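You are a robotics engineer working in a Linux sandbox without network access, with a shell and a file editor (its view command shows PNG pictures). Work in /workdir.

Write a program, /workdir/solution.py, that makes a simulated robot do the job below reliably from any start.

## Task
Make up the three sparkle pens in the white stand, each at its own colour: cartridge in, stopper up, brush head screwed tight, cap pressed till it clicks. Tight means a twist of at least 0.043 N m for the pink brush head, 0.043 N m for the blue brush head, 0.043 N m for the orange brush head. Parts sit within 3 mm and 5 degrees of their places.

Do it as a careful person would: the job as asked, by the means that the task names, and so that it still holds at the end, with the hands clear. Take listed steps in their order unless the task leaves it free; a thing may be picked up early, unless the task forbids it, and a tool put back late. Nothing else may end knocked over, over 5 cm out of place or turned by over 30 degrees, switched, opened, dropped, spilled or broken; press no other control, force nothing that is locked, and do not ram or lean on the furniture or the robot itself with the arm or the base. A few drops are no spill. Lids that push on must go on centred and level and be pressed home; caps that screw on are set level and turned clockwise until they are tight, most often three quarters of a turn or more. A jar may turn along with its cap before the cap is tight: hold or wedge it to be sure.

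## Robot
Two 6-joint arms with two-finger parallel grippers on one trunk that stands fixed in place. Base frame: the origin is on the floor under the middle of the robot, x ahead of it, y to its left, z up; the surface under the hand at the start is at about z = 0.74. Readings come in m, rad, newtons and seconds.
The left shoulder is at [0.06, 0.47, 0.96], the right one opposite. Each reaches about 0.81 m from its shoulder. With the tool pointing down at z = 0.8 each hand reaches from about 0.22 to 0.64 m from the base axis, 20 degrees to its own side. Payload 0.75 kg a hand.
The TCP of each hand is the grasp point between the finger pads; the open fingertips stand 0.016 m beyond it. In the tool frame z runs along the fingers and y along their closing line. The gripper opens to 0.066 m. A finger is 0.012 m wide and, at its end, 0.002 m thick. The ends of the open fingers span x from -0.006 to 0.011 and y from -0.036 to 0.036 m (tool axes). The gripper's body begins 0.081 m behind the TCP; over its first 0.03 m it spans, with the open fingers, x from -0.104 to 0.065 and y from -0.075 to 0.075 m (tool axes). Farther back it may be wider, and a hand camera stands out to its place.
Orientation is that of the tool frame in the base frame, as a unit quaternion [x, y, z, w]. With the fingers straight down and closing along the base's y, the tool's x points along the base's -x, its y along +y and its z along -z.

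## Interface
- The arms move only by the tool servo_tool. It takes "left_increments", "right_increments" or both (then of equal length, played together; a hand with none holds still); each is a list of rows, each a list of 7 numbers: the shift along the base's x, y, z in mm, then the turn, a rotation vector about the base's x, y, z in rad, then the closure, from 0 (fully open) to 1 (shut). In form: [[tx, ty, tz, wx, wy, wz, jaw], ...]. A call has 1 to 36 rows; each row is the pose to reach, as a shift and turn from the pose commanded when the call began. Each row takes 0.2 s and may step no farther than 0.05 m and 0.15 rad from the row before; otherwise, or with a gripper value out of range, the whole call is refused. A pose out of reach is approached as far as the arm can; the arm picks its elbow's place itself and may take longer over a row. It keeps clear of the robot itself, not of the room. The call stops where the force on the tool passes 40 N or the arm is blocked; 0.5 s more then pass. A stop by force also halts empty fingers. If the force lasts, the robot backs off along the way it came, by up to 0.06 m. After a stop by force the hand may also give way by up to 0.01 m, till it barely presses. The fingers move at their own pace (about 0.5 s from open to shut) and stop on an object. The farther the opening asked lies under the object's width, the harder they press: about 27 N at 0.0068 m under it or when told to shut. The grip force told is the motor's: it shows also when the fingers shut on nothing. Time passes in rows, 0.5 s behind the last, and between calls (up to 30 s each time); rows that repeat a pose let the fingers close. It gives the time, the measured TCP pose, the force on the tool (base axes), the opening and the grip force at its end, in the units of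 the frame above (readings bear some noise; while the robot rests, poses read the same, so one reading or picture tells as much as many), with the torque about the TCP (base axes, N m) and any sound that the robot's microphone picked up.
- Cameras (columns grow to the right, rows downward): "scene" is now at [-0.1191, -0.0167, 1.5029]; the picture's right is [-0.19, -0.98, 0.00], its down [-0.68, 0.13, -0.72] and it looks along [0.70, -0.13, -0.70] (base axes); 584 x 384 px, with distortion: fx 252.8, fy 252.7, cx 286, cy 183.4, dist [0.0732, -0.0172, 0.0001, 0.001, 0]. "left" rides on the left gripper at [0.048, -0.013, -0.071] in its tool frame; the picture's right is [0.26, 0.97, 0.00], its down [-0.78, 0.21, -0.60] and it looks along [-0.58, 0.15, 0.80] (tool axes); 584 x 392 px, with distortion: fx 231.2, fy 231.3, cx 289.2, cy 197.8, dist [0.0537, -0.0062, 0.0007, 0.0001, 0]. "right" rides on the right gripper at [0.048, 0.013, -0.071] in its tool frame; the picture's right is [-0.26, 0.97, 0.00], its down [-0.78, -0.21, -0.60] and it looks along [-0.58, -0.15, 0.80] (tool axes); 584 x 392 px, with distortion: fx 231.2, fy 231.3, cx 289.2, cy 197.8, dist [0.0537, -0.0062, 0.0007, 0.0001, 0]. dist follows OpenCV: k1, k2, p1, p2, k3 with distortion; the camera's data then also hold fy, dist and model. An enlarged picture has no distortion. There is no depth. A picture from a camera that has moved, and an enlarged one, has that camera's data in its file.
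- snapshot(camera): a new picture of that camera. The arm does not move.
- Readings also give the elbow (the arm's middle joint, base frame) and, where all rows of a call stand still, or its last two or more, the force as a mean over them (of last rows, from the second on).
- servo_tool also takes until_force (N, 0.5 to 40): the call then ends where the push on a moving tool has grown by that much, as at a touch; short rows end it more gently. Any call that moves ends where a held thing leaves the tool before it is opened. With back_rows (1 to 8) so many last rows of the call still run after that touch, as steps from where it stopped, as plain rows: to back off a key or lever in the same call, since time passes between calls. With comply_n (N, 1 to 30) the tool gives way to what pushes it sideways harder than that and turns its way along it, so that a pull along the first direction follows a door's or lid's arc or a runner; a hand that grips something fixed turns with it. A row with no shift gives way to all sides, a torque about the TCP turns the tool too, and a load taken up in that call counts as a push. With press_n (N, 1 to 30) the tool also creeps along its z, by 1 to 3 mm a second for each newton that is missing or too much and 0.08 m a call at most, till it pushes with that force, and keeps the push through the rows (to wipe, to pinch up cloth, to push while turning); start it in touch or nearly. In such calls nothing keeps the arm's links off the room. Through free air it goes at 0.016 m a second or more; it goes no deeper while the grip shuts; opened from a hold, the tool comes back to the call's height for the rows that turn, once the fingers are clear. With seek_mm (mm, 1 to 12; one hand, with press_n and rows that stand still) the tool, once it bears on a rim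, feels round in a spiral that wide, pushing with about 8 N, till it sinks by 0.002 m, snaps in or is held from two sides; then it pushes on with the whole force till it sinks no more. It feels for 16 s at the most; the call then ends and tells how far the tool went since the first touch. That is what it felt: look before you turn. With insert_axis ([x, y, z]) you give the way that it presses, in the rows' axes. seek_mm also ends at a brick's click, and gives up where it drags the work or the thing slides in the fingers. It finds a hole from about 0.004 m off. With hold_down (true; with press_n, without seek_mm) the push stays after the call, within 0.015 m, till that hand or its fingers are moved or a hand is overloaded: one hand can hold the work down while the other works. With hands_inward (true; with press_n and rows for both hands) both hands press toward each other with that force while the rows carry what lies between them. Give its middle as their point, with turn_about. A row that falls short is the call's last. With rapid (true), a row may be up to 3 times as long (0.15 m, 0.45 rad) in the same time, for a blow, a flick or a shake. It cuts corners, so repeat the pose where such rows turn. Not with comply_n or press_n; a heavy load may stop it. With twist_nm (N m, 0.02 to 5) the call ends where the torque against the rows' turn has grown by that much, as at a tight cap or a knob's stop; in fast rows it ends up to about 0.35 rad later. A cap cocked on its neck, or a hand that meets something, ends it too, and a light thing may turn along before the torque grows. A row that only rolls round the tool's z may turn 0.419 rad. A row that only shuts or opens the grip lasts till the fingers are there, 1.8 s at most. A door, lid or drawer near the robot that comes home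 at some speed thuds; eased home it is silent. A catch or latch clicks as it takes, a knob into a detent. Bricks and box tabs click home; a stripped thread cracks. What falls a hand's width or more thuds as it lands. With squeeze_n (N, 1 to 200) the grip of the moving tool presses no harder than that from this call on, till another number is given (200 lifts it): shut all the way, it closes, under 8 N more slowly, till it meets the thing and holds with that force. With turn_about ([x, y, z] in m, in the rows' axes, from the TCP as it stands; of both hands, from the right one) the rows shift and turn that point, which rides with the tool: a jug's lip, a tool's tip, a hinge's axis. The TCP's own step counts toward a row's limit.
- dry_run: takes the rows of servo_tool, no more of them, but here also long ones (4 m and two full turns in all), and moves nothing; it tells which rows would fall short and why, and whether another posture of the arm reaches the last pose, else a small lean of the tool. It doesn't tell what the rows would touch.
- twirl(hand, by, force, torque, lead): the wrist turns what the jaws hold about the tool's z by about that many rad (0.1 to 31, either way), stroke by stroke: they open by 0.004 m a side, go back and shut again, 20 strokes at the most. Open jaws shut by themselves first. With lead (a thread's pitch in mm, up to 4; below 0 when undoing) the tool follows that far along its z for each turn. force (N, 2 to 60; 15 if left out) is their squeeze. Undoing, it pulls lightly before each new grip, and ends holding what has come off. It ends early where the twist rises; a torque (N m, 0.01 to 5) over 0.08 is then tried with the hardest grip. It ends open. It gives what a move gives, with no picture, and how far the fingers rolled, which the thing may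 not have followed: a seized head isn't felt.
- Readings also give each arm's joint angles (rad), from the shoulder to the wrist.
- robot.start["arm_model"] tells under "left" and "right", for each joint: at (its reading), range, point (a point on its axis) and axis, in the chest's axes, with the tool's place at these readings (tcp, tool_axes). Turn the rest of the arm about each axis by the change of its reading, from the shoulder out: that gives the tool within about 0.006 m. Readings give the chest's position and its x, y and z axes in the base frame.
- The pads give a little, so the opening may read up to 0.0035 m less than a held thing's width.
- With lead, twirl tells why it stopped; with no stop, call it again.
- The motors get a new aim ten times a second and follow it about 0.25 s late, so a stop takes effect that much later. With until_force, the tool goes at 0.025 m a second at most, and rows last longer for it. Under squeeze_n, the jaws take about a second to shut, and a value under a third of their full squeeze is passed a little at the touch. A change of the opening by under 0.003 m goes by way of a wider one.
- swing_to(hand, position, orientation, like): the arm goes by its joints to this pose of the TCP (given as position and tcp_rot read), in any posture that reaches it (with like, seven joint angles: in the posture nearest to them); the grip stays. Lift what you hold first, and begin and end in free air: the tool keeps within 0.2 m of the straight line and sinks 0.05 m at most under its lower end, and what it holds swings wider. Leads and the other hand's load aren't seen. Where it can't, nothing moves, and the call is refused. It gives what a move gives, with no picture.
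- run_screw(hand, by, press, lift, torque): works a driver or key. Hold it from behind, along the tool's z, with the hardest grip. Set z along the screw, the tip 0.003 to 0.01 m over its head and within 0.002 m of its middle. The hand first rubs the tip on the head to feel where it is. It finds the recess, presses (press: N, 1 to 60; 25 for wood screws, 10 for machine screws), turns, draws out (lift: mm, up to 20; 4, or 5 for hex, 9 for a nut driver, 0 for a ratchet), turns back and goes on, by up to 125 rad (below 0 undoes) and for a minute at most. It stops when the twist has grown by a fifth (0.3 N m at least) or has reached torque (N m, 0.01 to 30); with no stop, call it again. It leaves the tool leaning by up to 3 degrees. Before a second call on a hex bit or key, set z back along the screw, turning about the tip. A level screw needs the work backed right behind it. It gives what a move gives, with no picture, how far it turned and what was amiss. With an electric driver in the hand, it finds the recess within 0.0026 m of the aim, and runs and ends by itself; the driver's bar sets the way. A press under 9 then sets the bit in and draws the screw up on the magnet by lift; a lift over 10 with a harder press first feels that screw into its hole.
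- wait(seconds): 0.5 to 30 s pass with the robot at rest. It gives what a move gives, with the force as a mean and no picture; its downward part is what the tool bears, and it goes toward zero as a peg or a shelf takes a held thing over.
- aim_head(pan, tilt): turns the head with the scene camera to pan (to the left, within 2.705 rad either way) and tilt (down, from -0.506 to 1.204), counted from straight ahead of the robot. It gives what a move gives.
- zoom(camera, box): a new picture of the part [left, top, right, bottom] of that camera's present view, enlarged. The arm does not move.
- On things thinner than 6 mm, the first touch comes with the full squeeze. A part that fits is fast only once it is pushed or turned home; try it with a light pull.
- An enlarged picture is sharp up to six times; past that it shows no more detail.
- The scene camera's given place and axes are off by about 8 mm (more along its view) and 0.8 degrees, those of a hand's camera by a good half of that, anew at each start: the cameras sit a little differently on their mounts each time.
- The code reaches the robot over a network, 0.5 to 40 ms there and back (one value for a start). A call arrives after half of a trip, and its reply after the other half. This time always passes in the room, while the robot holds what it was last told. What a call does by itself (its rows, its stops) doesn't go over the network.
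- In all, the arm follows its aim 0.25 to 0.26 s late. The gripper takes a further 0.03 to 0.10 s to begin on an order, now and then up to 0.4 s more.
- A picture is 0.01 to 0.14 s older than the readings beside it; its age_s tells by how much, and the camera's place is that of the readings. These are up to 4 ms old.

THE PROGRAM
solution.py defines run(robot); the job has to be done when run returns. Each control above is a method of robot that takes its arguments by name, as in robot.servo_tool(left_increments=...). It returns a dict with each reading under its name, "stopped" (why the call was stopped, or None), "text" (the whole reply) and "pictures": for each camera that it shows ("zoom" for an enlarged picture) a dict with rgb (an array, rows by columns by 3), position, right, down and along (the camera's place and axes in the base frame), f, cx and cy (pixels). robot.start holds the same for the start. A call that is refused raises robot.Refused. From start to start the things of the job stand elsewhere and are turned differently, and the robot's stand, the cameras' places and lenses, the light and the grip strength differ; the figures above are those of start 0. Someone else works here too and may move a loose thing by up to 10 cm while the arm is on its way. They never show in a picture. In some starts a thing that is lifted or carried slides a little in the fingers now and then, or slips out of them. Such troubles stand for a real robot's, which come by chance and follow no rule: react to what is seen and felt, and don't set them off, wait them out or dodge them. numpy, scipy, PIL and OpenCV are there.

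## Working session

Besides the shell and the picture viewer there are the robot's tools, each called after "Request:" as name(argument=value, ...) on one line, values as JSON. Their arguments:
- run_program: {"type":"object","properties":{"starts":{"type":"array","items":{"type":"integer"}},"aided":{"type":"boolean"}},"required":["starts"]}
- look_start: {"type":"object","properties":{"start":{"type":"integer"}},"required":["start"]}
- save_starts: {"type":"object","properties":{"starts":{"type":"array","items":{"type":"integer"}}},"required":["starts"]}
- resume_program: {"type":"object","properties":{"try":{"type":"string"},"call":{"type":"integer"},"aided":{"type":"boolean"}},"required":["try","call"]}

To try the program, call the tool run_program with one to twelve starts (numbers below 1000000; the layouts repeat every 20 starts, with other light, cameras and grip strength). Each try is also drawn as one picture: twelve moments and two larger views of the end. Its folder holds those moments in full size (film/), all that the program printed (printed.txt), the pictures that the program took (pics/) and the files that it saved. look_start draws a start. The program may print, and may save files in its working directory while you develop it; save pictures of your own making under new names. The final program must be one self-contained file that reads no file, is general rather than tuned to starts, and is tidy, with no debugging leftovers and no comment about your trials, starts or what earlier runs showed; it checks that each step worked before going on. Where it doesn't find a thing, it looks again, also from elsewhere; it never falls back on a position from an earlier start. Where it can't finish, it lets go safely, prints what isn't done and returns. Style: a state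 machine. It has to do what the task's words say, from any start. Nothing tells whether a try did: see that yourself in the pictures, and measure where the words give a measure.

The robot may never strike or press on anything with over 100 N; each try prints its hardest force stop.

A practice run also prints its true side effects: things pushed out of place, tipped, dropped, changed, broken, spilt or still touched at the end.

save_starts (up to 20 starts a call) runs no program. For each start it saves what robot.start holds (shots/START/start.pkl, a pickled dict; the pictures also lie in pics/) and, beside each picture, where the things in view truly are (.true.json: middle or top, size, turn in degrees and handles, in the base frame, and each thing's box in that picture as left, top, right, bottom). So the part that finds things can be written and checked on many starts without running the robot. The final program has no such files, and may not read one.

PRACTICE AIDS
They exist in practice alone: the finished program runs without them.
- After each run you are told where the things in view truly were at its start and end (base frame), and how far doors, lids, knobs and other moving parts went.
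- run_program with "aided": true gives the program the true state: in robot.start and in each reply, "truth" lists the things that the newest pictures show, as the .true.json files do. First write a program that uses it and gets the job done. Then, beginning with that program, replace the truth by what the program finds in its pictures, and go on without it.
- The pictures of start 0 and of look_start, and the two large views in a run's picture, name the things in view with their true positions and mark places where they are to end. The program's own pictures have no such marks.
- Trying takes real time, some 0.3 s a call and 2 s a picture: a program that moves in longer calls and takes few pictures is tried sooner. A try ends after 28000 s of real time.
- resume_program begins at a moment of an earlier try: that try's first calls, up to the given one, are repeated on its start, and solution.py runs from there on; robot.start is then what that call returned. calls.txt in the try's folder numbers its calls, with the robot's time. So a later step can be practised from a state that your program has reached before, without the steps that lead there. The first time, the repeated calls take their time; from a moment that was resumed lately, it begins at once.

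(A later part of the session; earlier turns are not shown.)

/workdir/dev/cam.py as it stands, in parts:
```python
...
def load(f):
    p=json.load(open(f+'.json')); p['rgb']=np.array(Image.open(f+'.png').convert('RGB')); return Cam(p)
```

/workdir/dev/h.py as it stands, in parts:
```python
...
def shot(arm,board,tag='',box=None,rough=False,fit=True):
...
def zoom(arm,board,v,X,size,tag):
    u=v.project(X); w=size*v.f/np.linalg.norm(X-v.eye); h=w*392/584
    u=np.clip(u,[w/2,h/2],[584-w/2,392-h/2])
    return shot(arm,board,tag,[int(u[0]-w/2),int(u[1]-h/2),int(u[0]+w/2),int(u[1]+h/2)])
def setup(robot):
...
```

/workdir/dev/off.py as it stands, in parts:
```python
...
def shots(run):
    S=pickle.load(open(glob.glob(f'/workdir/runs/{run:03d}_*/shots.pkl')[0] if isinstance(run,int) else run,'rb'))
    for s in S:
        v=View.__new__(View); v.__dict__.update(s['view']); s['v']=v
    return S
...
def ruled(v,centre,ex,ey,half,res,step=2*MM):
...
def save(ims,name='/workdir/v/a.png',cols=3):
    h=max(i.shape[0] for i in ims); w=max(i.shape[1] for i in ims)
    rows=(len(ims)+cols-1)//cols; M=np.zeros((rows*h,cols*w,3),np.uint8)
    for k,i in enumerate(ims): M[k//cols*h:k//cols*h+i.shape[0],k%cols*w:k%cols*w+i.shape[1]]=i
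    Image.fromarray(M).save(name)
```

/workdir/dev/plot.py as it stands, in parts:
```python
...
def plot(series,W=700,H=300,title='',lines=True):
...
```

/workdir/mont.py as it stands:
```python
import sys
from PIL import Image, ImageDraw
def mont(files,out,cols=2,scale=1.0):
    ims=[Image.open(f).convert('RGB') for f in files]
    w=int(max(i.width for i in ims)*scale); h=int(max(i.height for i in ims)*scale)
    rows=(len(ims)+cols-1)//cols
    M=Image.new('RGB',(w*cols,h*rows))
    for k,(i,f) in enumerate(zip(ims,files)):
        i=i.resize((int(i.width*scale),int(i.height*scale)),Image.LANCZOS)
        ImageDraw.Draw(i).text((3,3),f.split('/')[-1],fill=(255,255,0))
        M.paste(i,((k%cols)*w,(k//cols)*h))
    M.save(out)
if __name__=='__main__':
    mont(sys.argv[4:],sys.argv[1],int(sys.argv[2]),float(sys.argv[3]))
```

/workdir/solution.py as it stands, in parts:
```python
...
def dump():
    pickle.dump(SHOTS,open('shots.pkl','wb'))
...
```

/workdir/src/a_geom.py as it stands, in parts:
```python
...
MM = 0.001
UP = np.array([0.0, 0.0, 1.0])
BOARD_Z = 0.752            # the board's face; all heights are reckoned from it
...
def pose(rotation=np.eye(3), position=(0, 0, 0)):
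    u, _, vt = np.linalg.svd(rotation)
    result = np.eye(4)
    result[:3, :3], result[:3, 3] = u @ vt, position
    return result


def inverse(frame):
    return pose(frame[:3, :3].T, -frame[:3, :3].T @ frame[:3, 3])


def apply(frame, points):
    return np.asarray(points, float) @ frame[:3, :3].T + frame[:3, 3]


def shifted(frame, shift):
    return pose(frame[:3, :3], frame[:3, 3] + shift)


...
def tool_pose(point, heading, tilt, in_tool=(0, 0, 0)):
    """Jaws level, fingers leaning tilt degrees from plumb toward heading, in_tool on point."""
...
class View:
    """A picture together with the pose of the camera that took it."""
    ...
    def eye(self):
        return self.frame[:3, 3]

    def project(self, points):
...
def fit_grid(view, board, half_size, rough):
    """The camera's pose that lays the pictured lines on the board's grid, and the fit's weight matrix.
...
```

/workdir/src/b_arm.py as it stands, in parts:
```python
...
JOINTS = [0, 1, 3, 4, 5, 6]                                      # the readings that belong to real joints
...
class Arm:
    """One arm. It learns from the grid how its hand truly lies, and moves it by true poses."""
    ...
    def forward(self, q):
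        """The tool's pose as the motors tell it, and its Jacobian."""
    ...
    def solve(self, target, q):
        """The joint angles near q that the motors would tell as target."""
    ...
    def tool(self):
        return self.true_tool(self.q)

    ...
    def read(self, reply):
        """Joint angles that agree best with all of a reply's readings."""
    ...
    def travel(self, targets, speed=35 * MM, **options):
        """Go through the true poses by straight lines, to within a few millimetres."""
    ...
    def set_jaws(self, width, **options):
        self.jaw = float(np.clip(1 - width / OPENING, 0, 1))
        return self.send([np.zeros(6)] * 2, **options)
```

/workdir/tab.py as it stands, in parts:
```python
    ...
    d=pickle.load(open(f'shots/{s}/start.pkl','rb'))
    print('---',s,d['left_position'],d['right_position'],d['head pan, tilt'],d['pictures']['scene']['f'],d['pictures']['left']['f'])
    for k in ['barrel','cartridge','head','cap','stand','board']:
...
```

View /workdir/v/p.png

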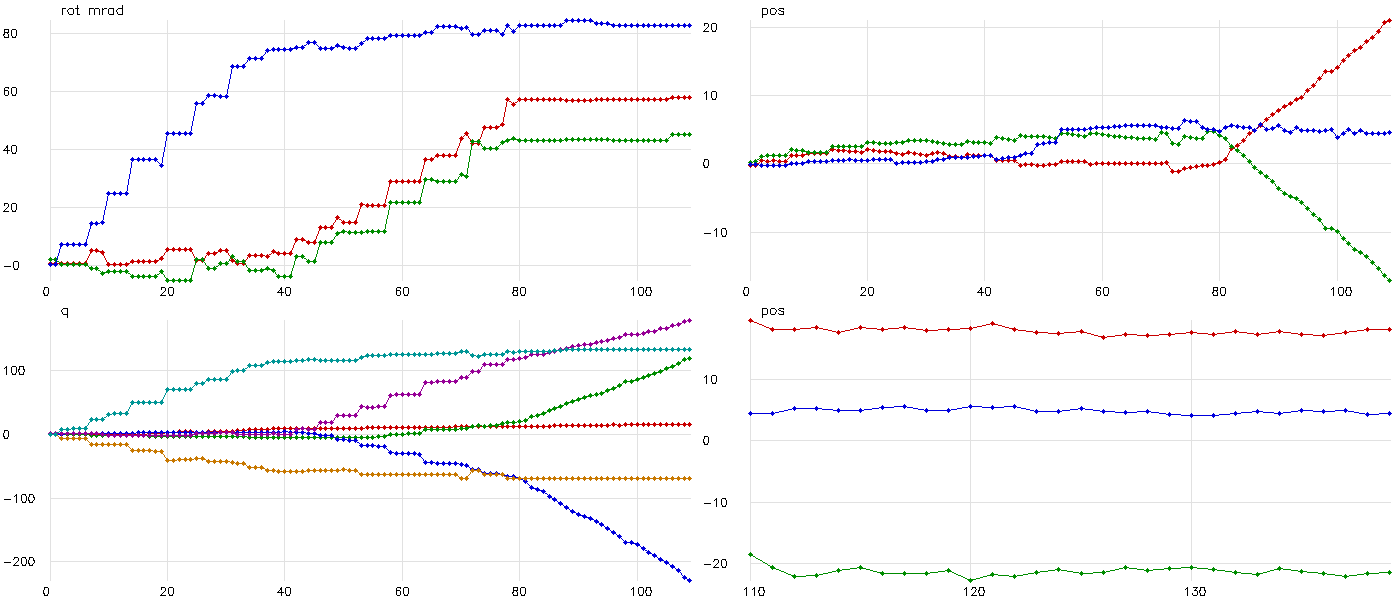

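```bash
cd /workdir; grep -v '^go' runs/011_start0/printed.txt | cut -c1-150; cat > dev/e7.py <<'E'
import time
def run(robot):
    T={t['name']:np.array(t['centre']) for t in robot.start['truth'] if 'centre' in t}
    c=T['pink pen barrel']+[-0.07,-0.21,0]; c[2]=BOARD_Z; board=pose(np.eye(3),c)
    L,R=Arm(robot,'left'),Arm(robot,'right')
    for a,s in((L,1),(R,-1)): a.travel([shifted(a.tool,UP*(1.05-a.tool[2,3])),tool_pose(np.array([0.30,s*0.45,1.05]),0,0)])
    L.travel([tool_pose(np.array([0.42,0.05,0.90]),-55,30)]); LOG=[]; last=[None]; rng=np.random.default_rng(1)
    def keep(r): return {k:v for k,v in r.items() if k.startswith('left') or k=='clock'}
    def snap():
        t=time.time(); r=robot.snapshot(camera='left'); t=time.time()-t; v=View(r['pictures']['left'])
        if last[0] is None:
            f=fit_grid(v,board,np.array([0.165,0.36]),True); last[0]=f[0]@inverse(v.told)
        v.frame=last[0]@v.told; f=fit_grid(v,board,np.array([0.165,0.36]),False)
        return keep(r),v.told,f[0],t
    def do(tag,rows,twice=False):
        r=robot.servo_tool(left_increments=[list(map(float,x))+[0]*(7-len(x)) for x in rows]); a=snap(); b=None
        if twice: robot.wait(seconds=2); b=snap()
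        LOG.append((tag,rows[-1],keep(r),a,b))
    lat=np.array([0.76,0.65,0]); rad=np.array([0.65,-0.76,0])
    for k in range(4): do('zero',[[0,0,0]],True)
    for k in range(10): do('lat+',[lat*0.8],k>7)
    for k in range(16): do('lat-',[-lat*0.8],k>13)
    for k in range(10): do('rad+',[rad*0.6],k>7)
    for k in range(14): do('rad-',[-rad*0.6],k>11)
    for k in range(20): do('down',[-UP*1.5],k>17)
    pickle.dump((LOG,L.mount),open('log.pkl','wb'))
E
cat src/a_geom.py src/b_arm.py <(echo "import pickle") dev/e7.py > solution.py
```

```text
cal left innov [8.62 7.86 2.58] [ 0.43  2.34 -1.18] post [0.01 0.   0.  ] dq [ 0.37 -0.54 -0.11]
cal left innov [-0.7  -2.64 -0.25] [-0.5  -0.25  0.09] post [-0.06  0.02 -0.09] dq [ 0.33 -1.27  0.05]
cal left innov [-0.67 -0.38  0.22] [ 0.01 -0.24  0.  ] post [-0.13  0.01 -0.03] dq [-0.34  0.19 -0.05]
cal left innov [ 1.19 -1.03  1.22] [-0.04  0.14 -0.12] post [0.43 0.04 0.58] dq [-0.05  0.1   0.1 ]
cal left innov [0.42 0.14 0.19] [0.05 0.09 0.01] post [0.24 0.05 0.18] dq [-0.57  0.03  0.27]
[-0.33  0.12 -0.23  1.87  1.94 -1.97] [ 7.51  4.09  2.03 -2.36  3.5   1.75] [-0.46 -0.07 -0.01]
cal right innov [-5.47  3.15 -1.84] [ 0.83 -0.66 -6.29] post [-0. -0. -0.] dq [0.42 0.14 0.17]
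cal right innov [ 1.84 -1.12 -0.35] [ 0.61  0.32 -0.02] post [0.09 0.   0.12] dq [0.69 0.5  0.09]
cal right innov [ 0.74 -0.68 -0.38] [ 0.06 -0.09  0.02] post [-0.04 -0.14 -0.08] dq [-0.29  0.24  0.13]
cal right innov [0.83 0.52 0.45] [-0.14 -0.05 -0.04] post [0.16 0.02 0.18] dq [ 0.51 -0.14 -0.44]
cal right innov [-0.06  0.72 -0.01] [-0.1  -0.1  -0.08] post [-0.03  0.33 -0.05] dq [ 0.07 -0.35 -0.21]
[-0.24  0.02 -0.06  0.66 -0.52  5.84] [-2.6  -1.88  0.95  2.61  0.27  2.69] [ 0.27 -0.6   0.04]
btop left innov [0.12 0.87 0.18] [-0.14  0.18 -0.03] post [0.35 0.34 0.15] dq [-0.16  0.3  -0.1 ]
bside left innov [-0.85 -0.74 -0.06] [ 0.06  0.19 -0.  ] post [-0.14 -0.6  -0.06] dq [-0.73 -0.    0.17]
cside left innov [-0.08 -0.41 -0.05] [0.03 0.02 0.02] post [ 0.02 -0.3   0.01] dq [-0.51  0.17 -0.06]
stop left innov [-0.11  0.45 -0.35] [ 0.01  0.04 -0.03] post [ 0.03  0.21 -0.14] dq [ 0.44 -0.58  0.35]
sside left innov [ 0.4  -0.29  0.14] [-0.05  0.06 -0.07] post [ 0.32 -0.21  0.13] dq [-0.25 -0.08  0.17]
pink brush head right innov [ 0.2  -0.06  0.39] [ 0.03  0.17 -0.03] post [ 0.06 -0.01  0.22] dq [ 0.13 -0.16 -0.48]
orange brush cap right innov [ 0.1  -0.29  0.27] [-0.02  0.05  0.03] post [ 0.05 -0.14  0.16] dq [ 0.3  -0.19 -0.16]
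```

Request:
run_program(starts=[0], aided=true)

```text
start 0: the program ran to its end; ended at 109 s after 179 calls; force stops 0; side effects: none; picture: runs/012_start0/film.png
truly, at the start (base frame, m): pink pen barrel middle [0.52, 0.28, 0.797], turned -90.0 degrees; pink ink cartridge middle [0.39, 0.225, 0.793], turned -90.0 degrees; blue pen barrel middle [0.52, 0.225, 0.797], turned -76.0 degrees; blue ink cartridge middle [0.39, 0.335, 0.793], turned -90.0 degrees; orange pen barrel middle [0.52, 0.335, 0.797], turned -110.0 degrees; orange ink cartridge middle [0.39, 0.28, 0.793], turned -90.0 degrees; pink brush head middle [0.431, -0.209, 0.776], turned -116.0 degrees; pink brush cap middle [0.352, -0.178, 0.77], turned -11.0 degrees; blue brush head middle [0.524, -0.039, 0.776], turned 66.0 degrees; blue brush cap middle [0.342, -0.25, 0.77], turned -121.0 degrees; orange brush head middle [0.476, -0.133, 0.776], turned 12.0 degrees; orange brush cap middle [0.345, -0.04, 0.77], turned 142.0 degrees; pen stand middle [0.49, 0.07, 0.767], turned -90.0 degrees; black project board middle [0.45, 0.07, 0.756], turned -90.0 degrees
truly, at the end (base frame, m): pink pen barrel middle [0.52, 0.28, 0.797], turned -90.0 degrees; pink ink cartridge middle [0.39, 0.225, 0.793], turned -90.0 degrees; blue pen barrel middle [0.52, 0.225, 0.797], turned -76.0 degrees; blue ink cartridge middle [0.39, 0.335, 0.793], turned -90.0 degrees; orange pen barrel middle [0.52, 0.335, 0.797], turned -110.0 degrees; orange ink cartridge middle [0.39, 0.28, 0.793], turned -90.0 degrees; pink brush head middle [0.431, -0.209, 0.776], turned -116.0 degrees; pink brush cap middle [0.352, -0.178, 0.77], turned -11.0 degrees; blue brush head middle [0.524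, -0.039, 0.776], turned 66.0 degrees; blue brush cap middle [0.342, -0.25, 0.77], turned -121.0 degrees; orange brush head middle [0.476, -0.133, 0.776], turned 12.0 degrees; orange brush cap middle [0.345, -0.04, 0.77], turned 142.0 degrees; black project board middle [0.45, 0.07, 0.756], turned -90.0 degrees; pen stand middle [0.49, 0.07, 0.767], turned -90.0 degrees; sparkle pen leaflet middle [0.775, 0.155, 0.873], turned -100.0 degrees
truly, parts that move: red mailer right inner wall turns from 90 (shut) to 0 (open) degrees: 0 at the start, 0 to 0 on the way, 0 at the end; red mailer right wall top turns from 90 (shut) to 0 (open) degrees: 0 at the start, 0 to 0 on the way, 0 at the end; red mailer right front ear turns from 90 (shut) to 0 (open) degrees: -0 at the start, -0 to -0 on the way, -0 at the end
```

```bash
cd /workdir; cat > /tmp/p.py <<'E'
exec(open('/workdir/dev/off.py').read())
sys.path.insert(0,'dev'); import plot as P
L,mount=pickle.load(open('runs/012_start0/log.pkl','rb')); n=np.arange(len(L)); im=inverse(mount)
B=np.array([[0.76,0.65,0],[0.65,-0.76,0],[0,0,1]])
rep=np.array([l[2]['left_position'] for l in L]); srep=np.array([l[3][0].get('left_position',[0,0,0]) for l in L])
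told=np.array([(l[3][1]@im)[:3,3] for l in L]); fit=np.array([(l[3][2]@im)[:3,3] for l in L]); cmd=np.cumsum([np.array(l[1][:3],float) for l in L],0)*MM
f=lambda a:((a-a[:4].mean(0))@B.T)/MM
print('snap time',np.mean([l[3][3] for l in L]),L[5][2]['clock'],L[5][3][0])
for nm,a in(('rep',rep),('srep',srep),('told',told)): print(nm,(f(a)-f(fit)).std(0))
print('srep-told',(srep-told).std(0)/MM)
for l in L:
    if l[4]: print(l[0],'creep fit',B@((l[4][2]@im)[:3,3]-(l[3][2]@im)[:3,3])/MM,'told',B@((l[4][1]@im)[:3,3]-(l[3][1]@im)[:3,3])/MM)
P.save([[P.plot([(n,f(a)[:,k]) for a in (fit,rep,told)],title='fit(red) reply(green) told(blue) '+'lat rad z'.split()[k]),P.plot([(n,(f(a)-f(fit))[:,k]) for a in (fit,rep,told)])] for k in range(3)],'v/p.png')
E
python3 /tmp/p.py
```

```text
snap time 0.8562275590123357 25.5 {}
rep [0.14 0.12 0.11]
srep [3.02 2.35 6.94]
told [0.16 0.12 0.12]
srep-told [2.62 2.86 6.9 ]
zero creep fit [-0.13  0.4   0.17] told [-0.14  0.47  0.17]
zero creep fit [-0.12  0.25  0.09] told [-0.26  0.25 -0.06]
zero creep fit [-0.08  0.2   0.03] told [-0.07  0.23  0.03]
zero creep fit [-0.11  0.19 -0.02] told [-0.01  0.15 -0.08]
lat+ creep fit [0.52 0.35 0.11] told [0.39 0.34 0.13]
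lat+ creep fit [0.22 0.21 0.05] told [0.25 0.21 0.03]
lat- creep fit [-0.25 -0.14 -0.2 ] told [-0.25 -0.07 -0.13]
lat- creep fit [-0.24 -0.28 -0.31] told [-0.19 -0.3  -0.36]
rad+ creep fit [-0.13  0.74  0.33] told [-0.12  0.6   0.25]
rad+ creep fit [-0.11  0.26  0.17] told [-0.07  0.22  0.2 ]
rad- creep fit [-0.08 -0.23  0.23] told [-0.1  -0.2   0.22]
rad- creep fit [-0.09 -0.09  0.33] told [ 0.05 -0.06  0.13]
down creep fit [-0.06 -0.34 -0.66] told [-0.03 -0.33 -0.6 ]
down creep fit [-0.07 -0.23 -0.54] told [-0.1  -0.24 -0.57]
```

View /workdir/v/p.png

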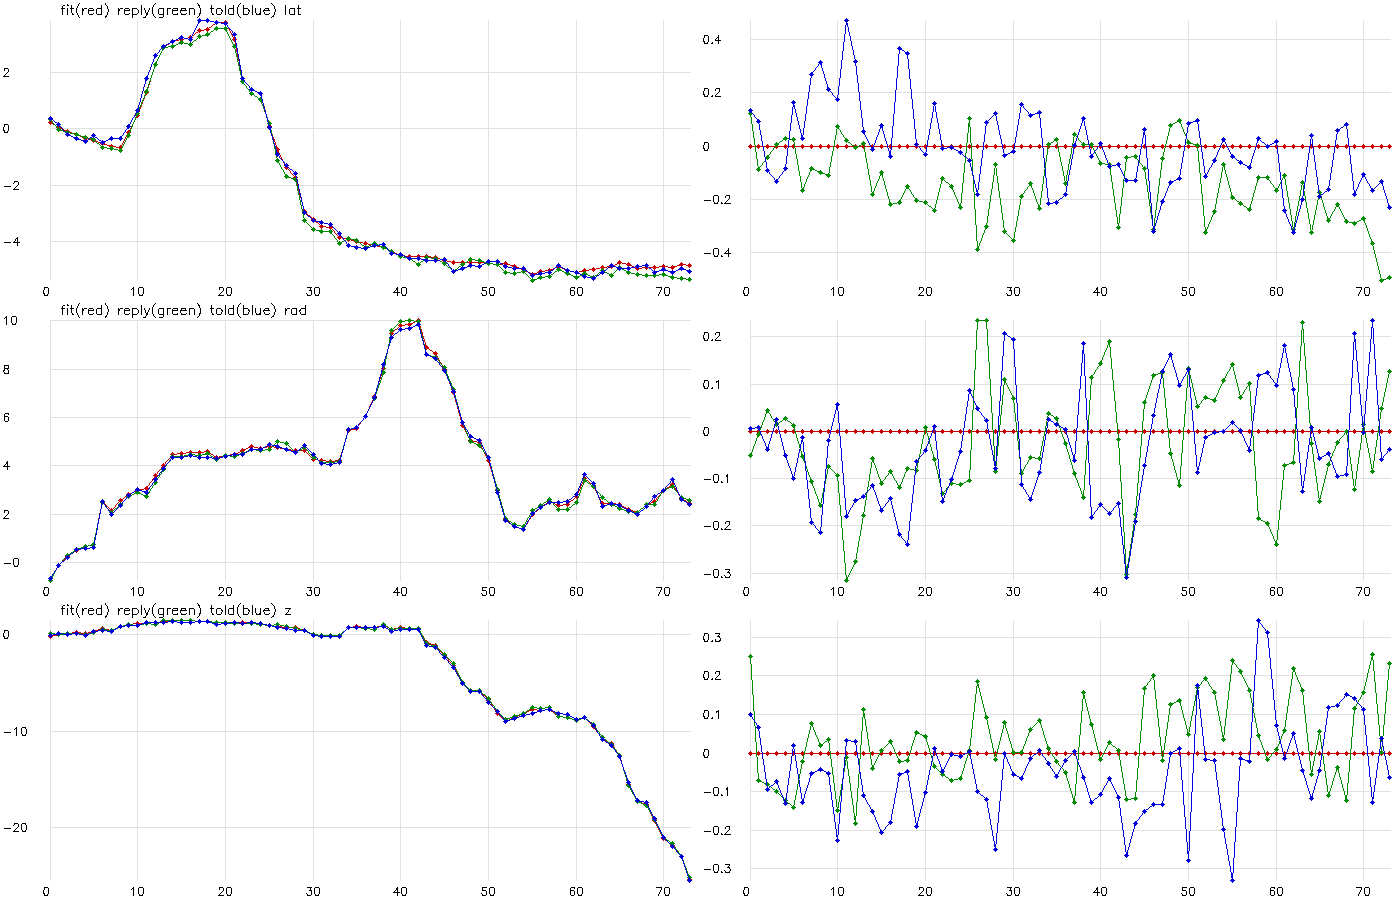

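```bash
cd /workdir; cat >> dev/off.py <<'E'
exec(open('/workdir/src/b_arm.py').read())
class Fake:
    def __init__(s,n): s.start=pickle.load(open(f'/workdir/shots/{n%20}/start.pkl','rb'))
E
cat > /tmp/p.py <<'E'
exec(open('/workdir/dev/off.py').read())
sys.path.insert(0,'dev'); import plot as P
L,mount=pickle.load(open('runs/012_start0/log.pkl','rb')); n=np.arange(len(L)); A=Arm(Fake(0),'left')
Q=[];TAU=[]
for l in L:
    A.read(l[2]); Q.append(A.q); TAU.append(A.forward(A.q)[1].T@np.r_[l[2]['left_force'],l[2]['left_torque']])
Q=np.array(Q);TAU=np.array(TAU); F0=A.forward(Q[0])[0]; cmd=np.cumsum([np.array(l[1][:3],float) for l in L],0)*MM
C=np.array([A.solve(shifted(F0,c),Q[0]) for c in cmd])
print(np.mean([(l[3][1]@inverse(mount))[:3,3]-l[2]['left_position'] for l in L],0)/MM, Q[0])
P.save([[P.plot([(n,(Q-Q[0])[:,k]*1e3),(n,(C-Q[0])[:,k]*1e3)],W=500,H=220,title=f'q{k} red, cmd green'),P.plot([(n,(C-Q)[:,k]*1e3)],W=500,H=220,title='lag'),P.plot([(n,-TAU[:,k])],W=500,H=220,title='tau')] for k in range(6)],'v/p.png')
E
python3 /tmp/p.py
```

```text
[ 0.11 -0.36  0.15] [ 0.85  0.46  1.61  0.12  0.58 -0.2 ]
```

View /workdir/v/p.png

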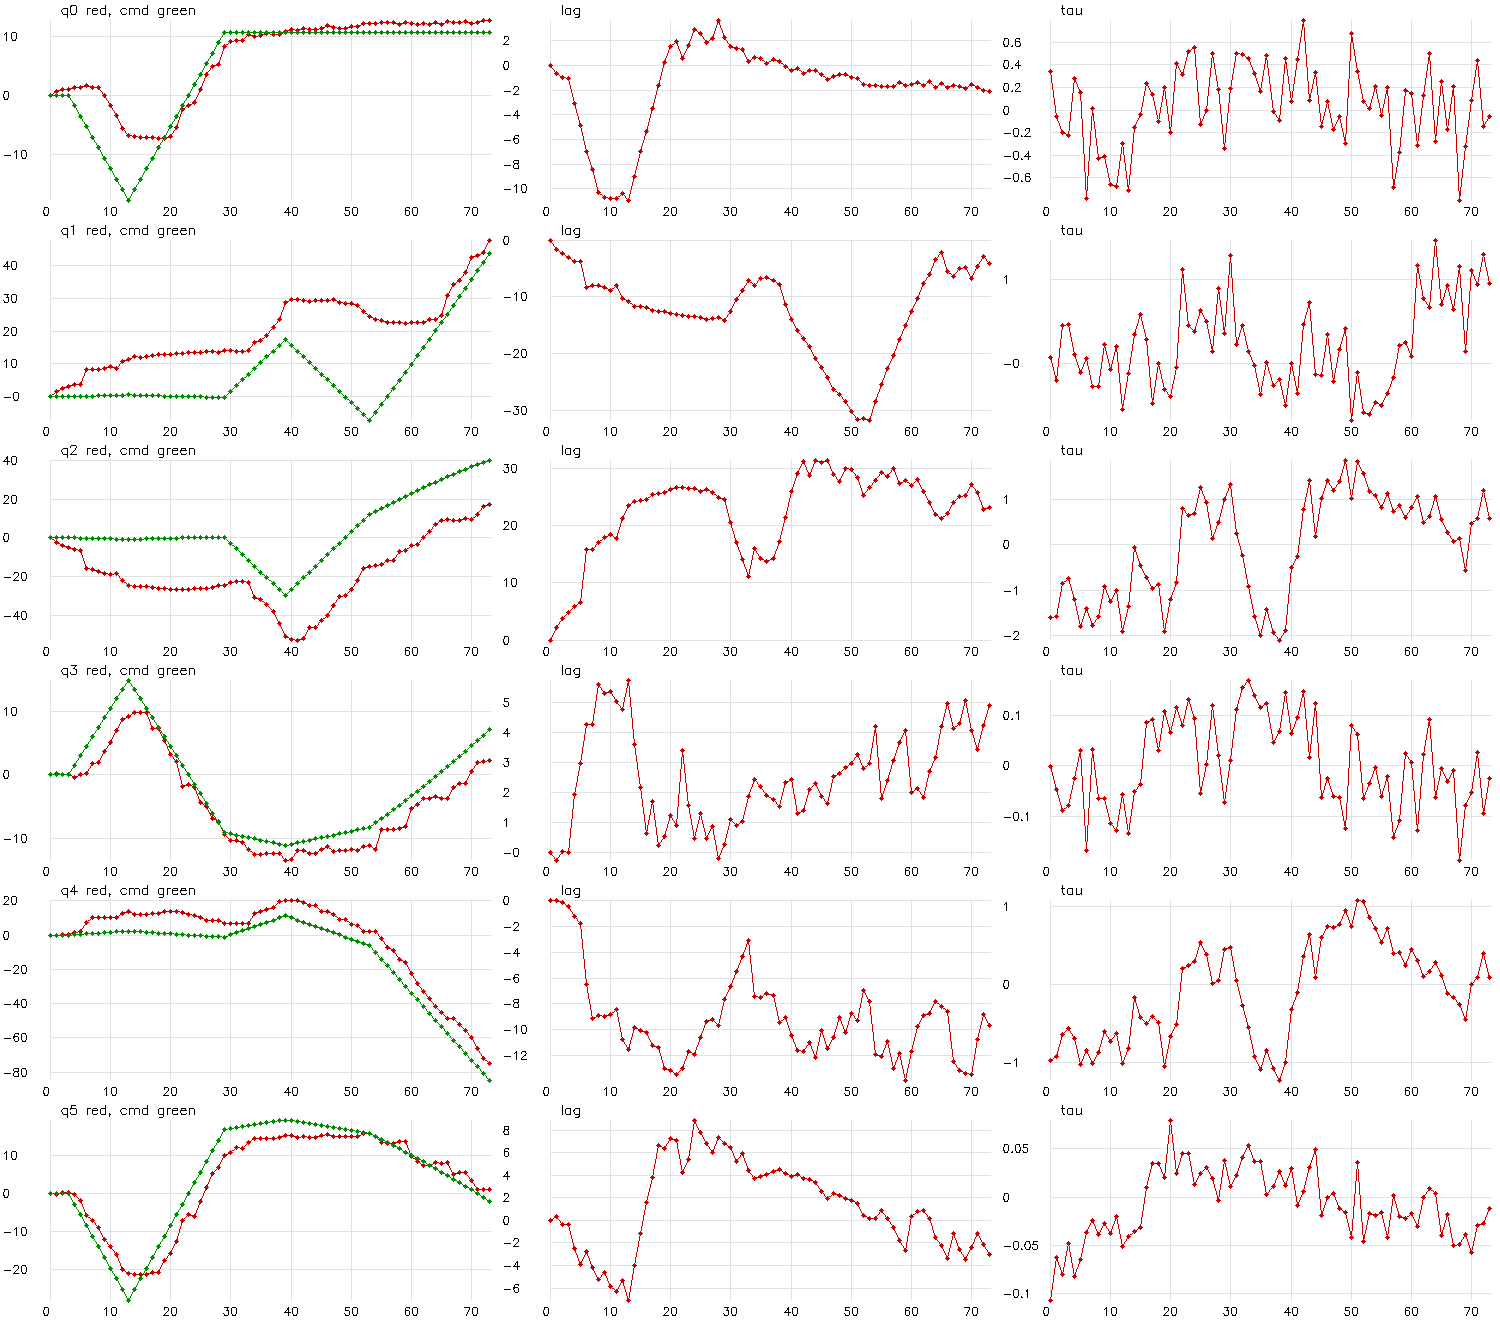

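```bash
cd /workdir; cat >> dev/off.py <<'E'
import json
def truth(n):
    T={}
    for f in glob.glob(f'/workdir/shots/{n%20}/**/*.true.json',recursive=True):
        J=json.load(open(f)); J=J if isinstance(J,list) else J.get('things',J)
        for t in J:
            if 'centre' in t: T[t['name']]=t
    return T
E
cat > /tmp/p.py <<'E'
exec(open('/workdir/dev/off.py').read())
for n in range(20):
    T=truth(n); st=Fake(n).start; Ls=np.array(st['arm_model']['left']['point'][0])[:2]; Rs=np.array(st['arm_model']['right']['point'][0])[:2]
    k=[k for k in T if 'barrel' in k or 'stand' in k or 'board' in k]
    off={'pink pen barrel':[0.07,0.21],'pen stand':[0.04,0],'black project board':[0,0],'blue pen barrel':[0.07,0.155],'orange pen barrel':[0.07,0.265]}
    c=np.array(T[k[0]]['centre'][:2])-off[k[0]]
    d=lambda p,s:int(np.linalg.norm(p-s)*100+.5); az=lambda p,s:int(np.degrees(np.arctan2(*(p-s)[::-1])))
    S=[c+[0.04,y] for y in(0.05,0,-0.05)]
    g=lambda w:[np.array(T[f'{col} brush {w}']['centre'][:2]) if f'{col} brush {w}' in T else None for col in('pink','blue','orange')]
    print(n,c,'L',[d(p,Ls) for p in S],az(S[1],Ls),'R',[d(p,Rs) for p in S],az(S[1],Rs),'bar',[(d(c+[0.07,y],Ls),az(c+[0.07,y],Ls)) for y in(0.155,0.265)],'car',d(c+[-0.06,0.265],Ls),'| R heads',[d(p,Rs) if p is not None else 0 for p in g('head')],'caps',[d(p,Rs) if p is not None else 0 for p in g('cap')])
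print(Ls,Rs,np.array(st['arm_model']['left']['range'])[JOINTS])
E
python3 /tmp/p.py
cat > dev/e8.py <<'E'
def run(robot):
    T,board,L,R=setup(robot)
    R.travel([tool_pose(np.array([0.36,-0.10,0.98]),90,35)]); R.set_jaws(0.066)
    for p,h,t,w in(((0.36,0.06,0.88),0,30,0.04),((0.36,0.06,0.88),-25,30,0.066),((0.36,0.04,0.90),-90,55,0.018)):
        L.travel([tool_pose(np.array(p),h,t)]); L.set_jaws(w); v=shot(R,board,'grip'); zoom(R,board,v,apply(L.tool,[0,0,-0.06]),0.26,'gripw'); zoom(R,board,v,L.tool[:3,3],0.09,'gripz')
    R.travel([tool_pose(np.array([0.30,-0.35,1.0]),0,10)])
    L.travel([tool_pose(np.array([0.33,0.10,1.0]),-80,40)]); L.set_jaws(0.03)
    robot.aim_head(pan=0.3,tilt=0.8); v=View(robot.snapshot(camera='scene')['pictures']['scene']); u=v.project(apply(L.tool,[0,0,-0.08])).astype(int)
    robot.zoom(camera='scene',box=[int(u[0]-80),int(u[1]-53),int(u[0]+80),int(u[1]+53)])
    dump()
E
cat src/a_geom.py src/b_arm.py dev/h.py dev/e8.py > solution.py
```

```text
0 [0.45 0.07] L [55, 59, 62] -42 R [73, 69, 65] 51 bar [(52, -28), (48, -16)] car 36 | R heads [45, 63, 54] caps [41, 36, 52]
1 [0.4  0.12] L [48, 52, 55] -42 R [74, 70, 66] 57 bar [(45, -25), (42, -11)] car 29 | R heads [58, 61, 61] caps [48, 42, 47]
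2 [0.45 0.02] L [59, 62, 66] -46 R [69, 65, 62] 48 bar [(55, -32), (50, -21)] car 38 | R heads [49, 57, 56] caps [35, 35, 50]
3 [ 0.45 -0.03] L [62, 66, 70] -49 R [65, 62, 58] 45 bar [(57, -36), (52, -27)] car 41 | R heads [41, 54, 55] caps [47, 33, 49]
4 [ 0.45 -0.08] L [66, 70, 74] -51 R [62, 58, 55] 42 bar [(61, -40), (54, -31)] car 44 | R heads [49, 57, 52] caps [43, 40, 43]
5 [ 0.35 -0.08] L [60, 64, 68] -59 R [55, 51, 47] 49 bar [(53, -47), (46, -38)] car 37 | R heads [43, 33, 35] caps [28, 23, 39]
6 [0.4  0.07] L [52, 55, 59] -46 R [70, 66, 62] 54 bar [(48, -30), (43, -18)] car 31 | R heads [50, 53, 58] caps [45, 33, 44]
7 [ 0.4  -0.03] L [59, 63, 67] -52 R [62, 58, 54] 49 bar [(54, -40), (47, -29)] car 37 | R heads [42, 48, 45] caps [43, 36, 46]
8 [0.35 0.02] L [52, 56, 60] -53 R [63, 59, 55] 56 bar [(47, -39), (40, -27)] car 30 | R heads [46, 54, 40] caps [36, 33, 48]
9 [0.5  0.02] L [62, 66, 69] -43 R [72, 69, 65] 45 bar [(59, -30), (54, -19)] car 42 | R heads [48, 52, 59] caps [47, 37, 48]
10 [ 0.5  -0.03] L [66, 69, 73] -46 R [69, 65, 62] 42 bar [(62, -34), (56, -24)] car 45 | R heads [46, 63, 53] caps [38, 42, 42]
11 [0.45 0.07] L [55, 59, 62] -42 R [73, 69, 65] 51 bar [(52, -28), (48, -16)] car 36 | R heads [51, 70, 61] caps [45, 45, 61]
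12 [ 0.45 -0.08] L [66, 70, 74] -51 R [62, 58, 55] 42 bar [(61, -40), (54, -31)] car 44 | R heads [51, 44, 54] caps [38, 29, 43]
13 [0.4  0.07] L [52, 55, 59] -46 R [70, 66, 62] 54 bar [(48, -30), (43, -18)] car 31 | R heads [56, 52, 52] caps [44, 36, 54]
14 [0.45 0.07] L [55, 59, 62] -42 R [73, 69, 65] 51 bar [(52, -28), (48, -16)] car 36 | R heads [43, 51, 49] caps [41, 38, 47]
15 [ 0.35 -0.08] L [60, 64, 68] -59 R [55, 51, 47] 49 bar [(53, -47), (46, -38)] car 37 | R heads [38, 47, 42] caps [31, 25, 38]
16 [ 0.4  -0.03] L [59, 63, 67] -52 R [62, 58, 54] 49 bar [(54, -40), (47, -29)] car 37 | R heads [49, 47, 51] caps [41, 29, 41]
17 [0.4  0.02] L [55, 59, 63] -49 R [66, 62, 58] 52 bar [(51, -35), (45, -24)] car 34 | R heads [40, 56, 54] caps [40, 38, 47]
18 [0.4  0.02] L [55, 59, 63] -49 R [66, 62, 58] 52 bar [(51, -35), (45, -24)] car 34 | R heads [52, 55, 62] caps [46, 45, 46]
19 [0.4  0.07] L [52, 55, 59] -46 R [70, 66, 62] 54 bar [(48, -30), (43, -18)] car 31 | R heads [41, 53, 56] caps [44, 38, 58]
[0.06 0.47] [ 0.06 -0.47] [[-3.05  3.05]
 [-1.82  1.22]
 [ 0.03  3.11]
 [-3.05  3.05]
 [-1.83  2.2 ]
 [-3.05  3.05]]
```

Request:
run_program(starts=[0], aided=true)

```text
start 0: the program ran to its end; ended at 74 s after 57 calls; force stops 0; side effects: none; picture: runs/013_start0/film.png
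truly, at the start (base frame, m): pink pen barrel middle [0.52, 0.28, 0.797], turned -90.0 degrees; pink ink cartridge middle [0.39, 0.225, 0.793], turned -90.0 degrees; blue pen barrel middle [0.52, 0.225, 0.797], turned -76.0 degrees; blue ink cartridge middle [0.39, 0.335, 0.793], turned -90.0 degrees; orange pen barrel middle [0.52, 0.335, 0.797], turned -110.0 degrees; orange ink cartridge middle [0.39, 0.28, 0.793], turned -90.0 degrees; pink brush head middle [0.431, -0.209, 0.776], turned -116.0 degrees; pink brush cap middle [0.352, -0.178, 0.77], turned -11.0 degrees; blue brush head middle [0.524, -0.039, 0.776], turned 66.0 degrees; blue brush cap middle [0.342, -0.25, 0.77], turned -121.0 degrees; orange brush head middle [0.476, -0.133, 0.776], turned 12.0 degrees; orange brush cap middle [0.345, -0.04, 0.77], turned 142.0 degrees; pen stand middle [0.49, 0.07, 0.767], turned -90.0 degrees; black project board middle [0.45, 0.07, 0.756], turned -90.0 degrees
truly, at the end (base frame, m): pink pen barrel middle [0.52, 0.28, 0.797], turned -90.0 degrees; pink ink cartridge middle [0.39, 0.225, 0.793], turned -90.0 degrees; blue pen barrel middle [0.52, 0.225, 0.797], turned -76.0 degrees; blue ink cartridge middle [0.39, 0.335, 0.793], turned -90.0 degrees; orange pen barrel middle [0.52, 0.335, 0.797], turned -110.0 degrees; orange ink cartridge middle [0.39, 0.28, 0.793], turned -90.0 degrees; pink brush head middle [0.431, -0.209, 0.776], turned -116.0 degrees; pink brush cap middle [0.352, -0.178, 0.77], turned -11.0 degrees; blue brush head middle [0.524, -0.039, 0.776], turned 66.0 degrees; blue brush cap middle [0.342, -0.25, 0.77], turned -121.0 degrees; orange brush head middle [0.476, -0.133, 0.776], turned 12.0 degrees; orange brush cap middle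 [0.345, -0.04, 0.77], turned 142.0 degrees; black project board middle [0.45, 0.07, 0.756], turned -90.0 degrees; pen stand middle [0.49, 0.07, 0.767], turned -90.0 degrees
truly, parts that move: red mailer right inner wall turns from 90 (shut) to 0 (open) degrees: 0 at the start, 0 to 0 on the way, 0 at the end; red mailer right wall top turns from 90 (shut) to 0 (open) degrees: 0 at the start, 0 to 0 on the way, 0 at the end; red mailer right front ear turns from 90 (shut) to 0 (open) degrees: -0 at the start, -0 to -0 on the way, -0 at the end
cal left innov [-17.02   8.05   2.48] [ 0.46  2.33 -1.16] post [-0.  0.  0.] dq [ 0.69 -0.76  0.21]
cal left innov [-1.01 -3.61  0.09] [-0.48 -0.32  0.08] post [-0.03  0.   -0.01] dq [ 0.2  -1.6  -0.04]
cal left innov [-0.64 -0.35  0.51] [ 0.2  -0.13  0.01] post [-0.07 -0.02  0.  ] dq [-0.27  0.07  0.08]
cal left innov [ 1.06 -0.66  0.79] [-0.02  0.02 -0.15] post [0.4  0.13 0.38] dq [-0.14  0.1  -0.12]
cal left innov [0.17 0.29 0.39] [ 0.05  0.07 -0.01] post [0.14 0.16 0.31] dq [-0.46 -0.27  0.05]
[-0.33  0.19 -0.35  1.89  1.97 -1.99] [-18.29   4.78   1.95  -2.53   3.48   1.81] [-0.49 -0.04 -0.01]
cal right innov [-5.46  3.19 -1.72] [ 0.85 -0.64 -6.28] post [-0. -0. -0.] dq [0.54 0.09 0.11]
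cal right innov [ 1.68 -1.37 -0.44] [ 0.56  0.33 -0.01] post [ 0.05 -0.01  0.06] dq [ 0.91  0.72 -0.3 ]
cal right innov [ 0.56 -0.81 -0.16] [ 0.   -0.01 -0.01] post [ 0.01 -0.18  0.02] dq [-0.05  0.12  0.03]
cal right innov [1.11 0.66 0.41] [-0.08 -0.03 -0.02] post [ 0.26 -0.03  0.12] dq [ 0.31 -0.11 -0.62]
cal right innov [-0.14  0.59 -0.1 ] [-0.1  -0.12 -0.06] post [-0.09  0.26 -0.1 ] dq [-0.27 -0.14 -0.03]
[-0.31 -0.06 -0.02  0.67 -0.48  5.75] [-2.78 -1.45  0.52  2.58  0.31  2.61] [ 0.26 -0.6   0.04]
grip right innov [0.7  0.21 0.61] [-0.06  0.17 -0.  ] post [0.56 0.11 0.56] dq [ 1.12  0.89 -0.07]
grip right innov [0.38 0.11 0.51] [-0.05  0.1   0.01] post [0.32 0.09 0.46] dq [1.3  1.21 0.18]
grip right innov [ 0.49 -0.24  0.22] [0.04 0.13 0.04] post [ 0.43 -0.21  0.2 ] dq [1.67 1.53 0.53]
```

```bash
cd /workdir; P=runs/013_start0/pics; python3 mont.py v/a.png 2 1.3 $(ls $P/*zoom.png)
```

```text
(no output)
```

View /workdir/v/a.png

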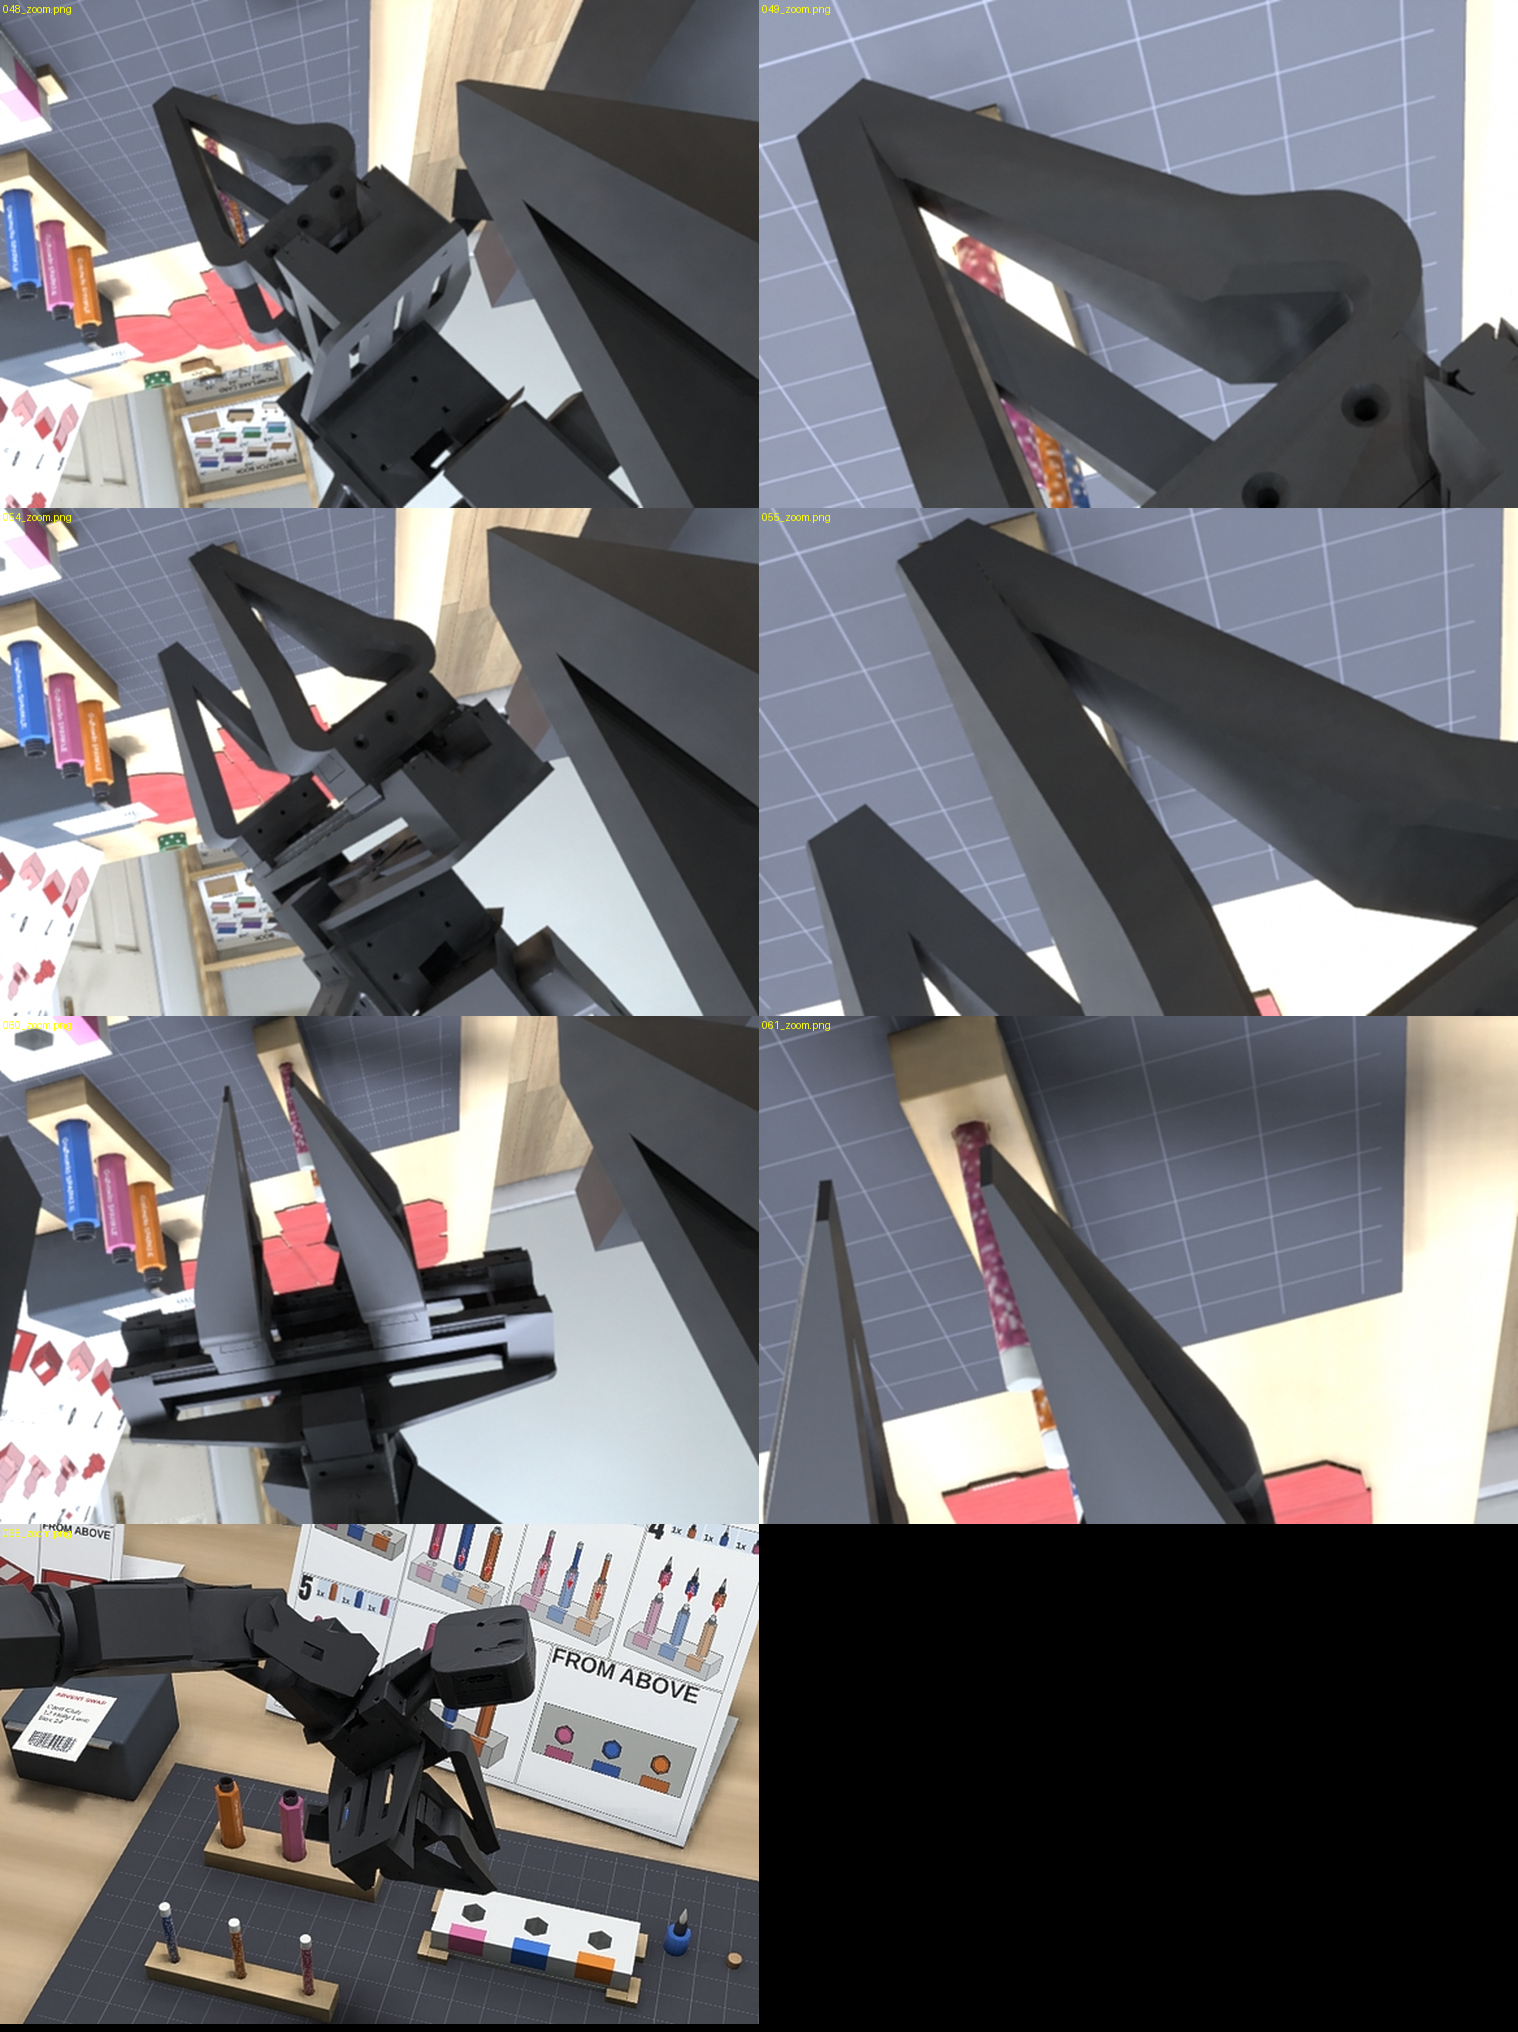

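```bash
cd /workdir; cat > /tmp/p.py <<'E'
exec(open('/workdir/dev/off.py').read())
S=[s for s in shots(13) if s['tag'].startswith('grip')]
def tv(s,y,c,half,res,step):
    T=shifted(s['tools']['left'],[0.0254,0,0]); return ruled(s['v'],apply(T,[c[0],y,c[1]]),T[:3,2],-T[:3,0],half,res,step)
T=shifted(S[7]['tools']['left'],[0.0254,0,0])
save([tv(S[2],-0.020,(0,0),(0.045,0.035),0.12*MM,2*MM),tv(S[1],-0.020,(0,-0.05),(0.105,0.085),0.28*MM,10*MM),tv(S[1],0.0,(0,-0.05),(0.105,0.085),0.28*MM,10*MM),
 ruled(S[7]['v'],apply(T,[-0.02,0,-0.05]),T[:3,1],T[:3,2],(0.105,0.085),0.28*MM,10*MM)],cols=2)
E
python3 /tmp/p.py
```

```text
(no output)
```

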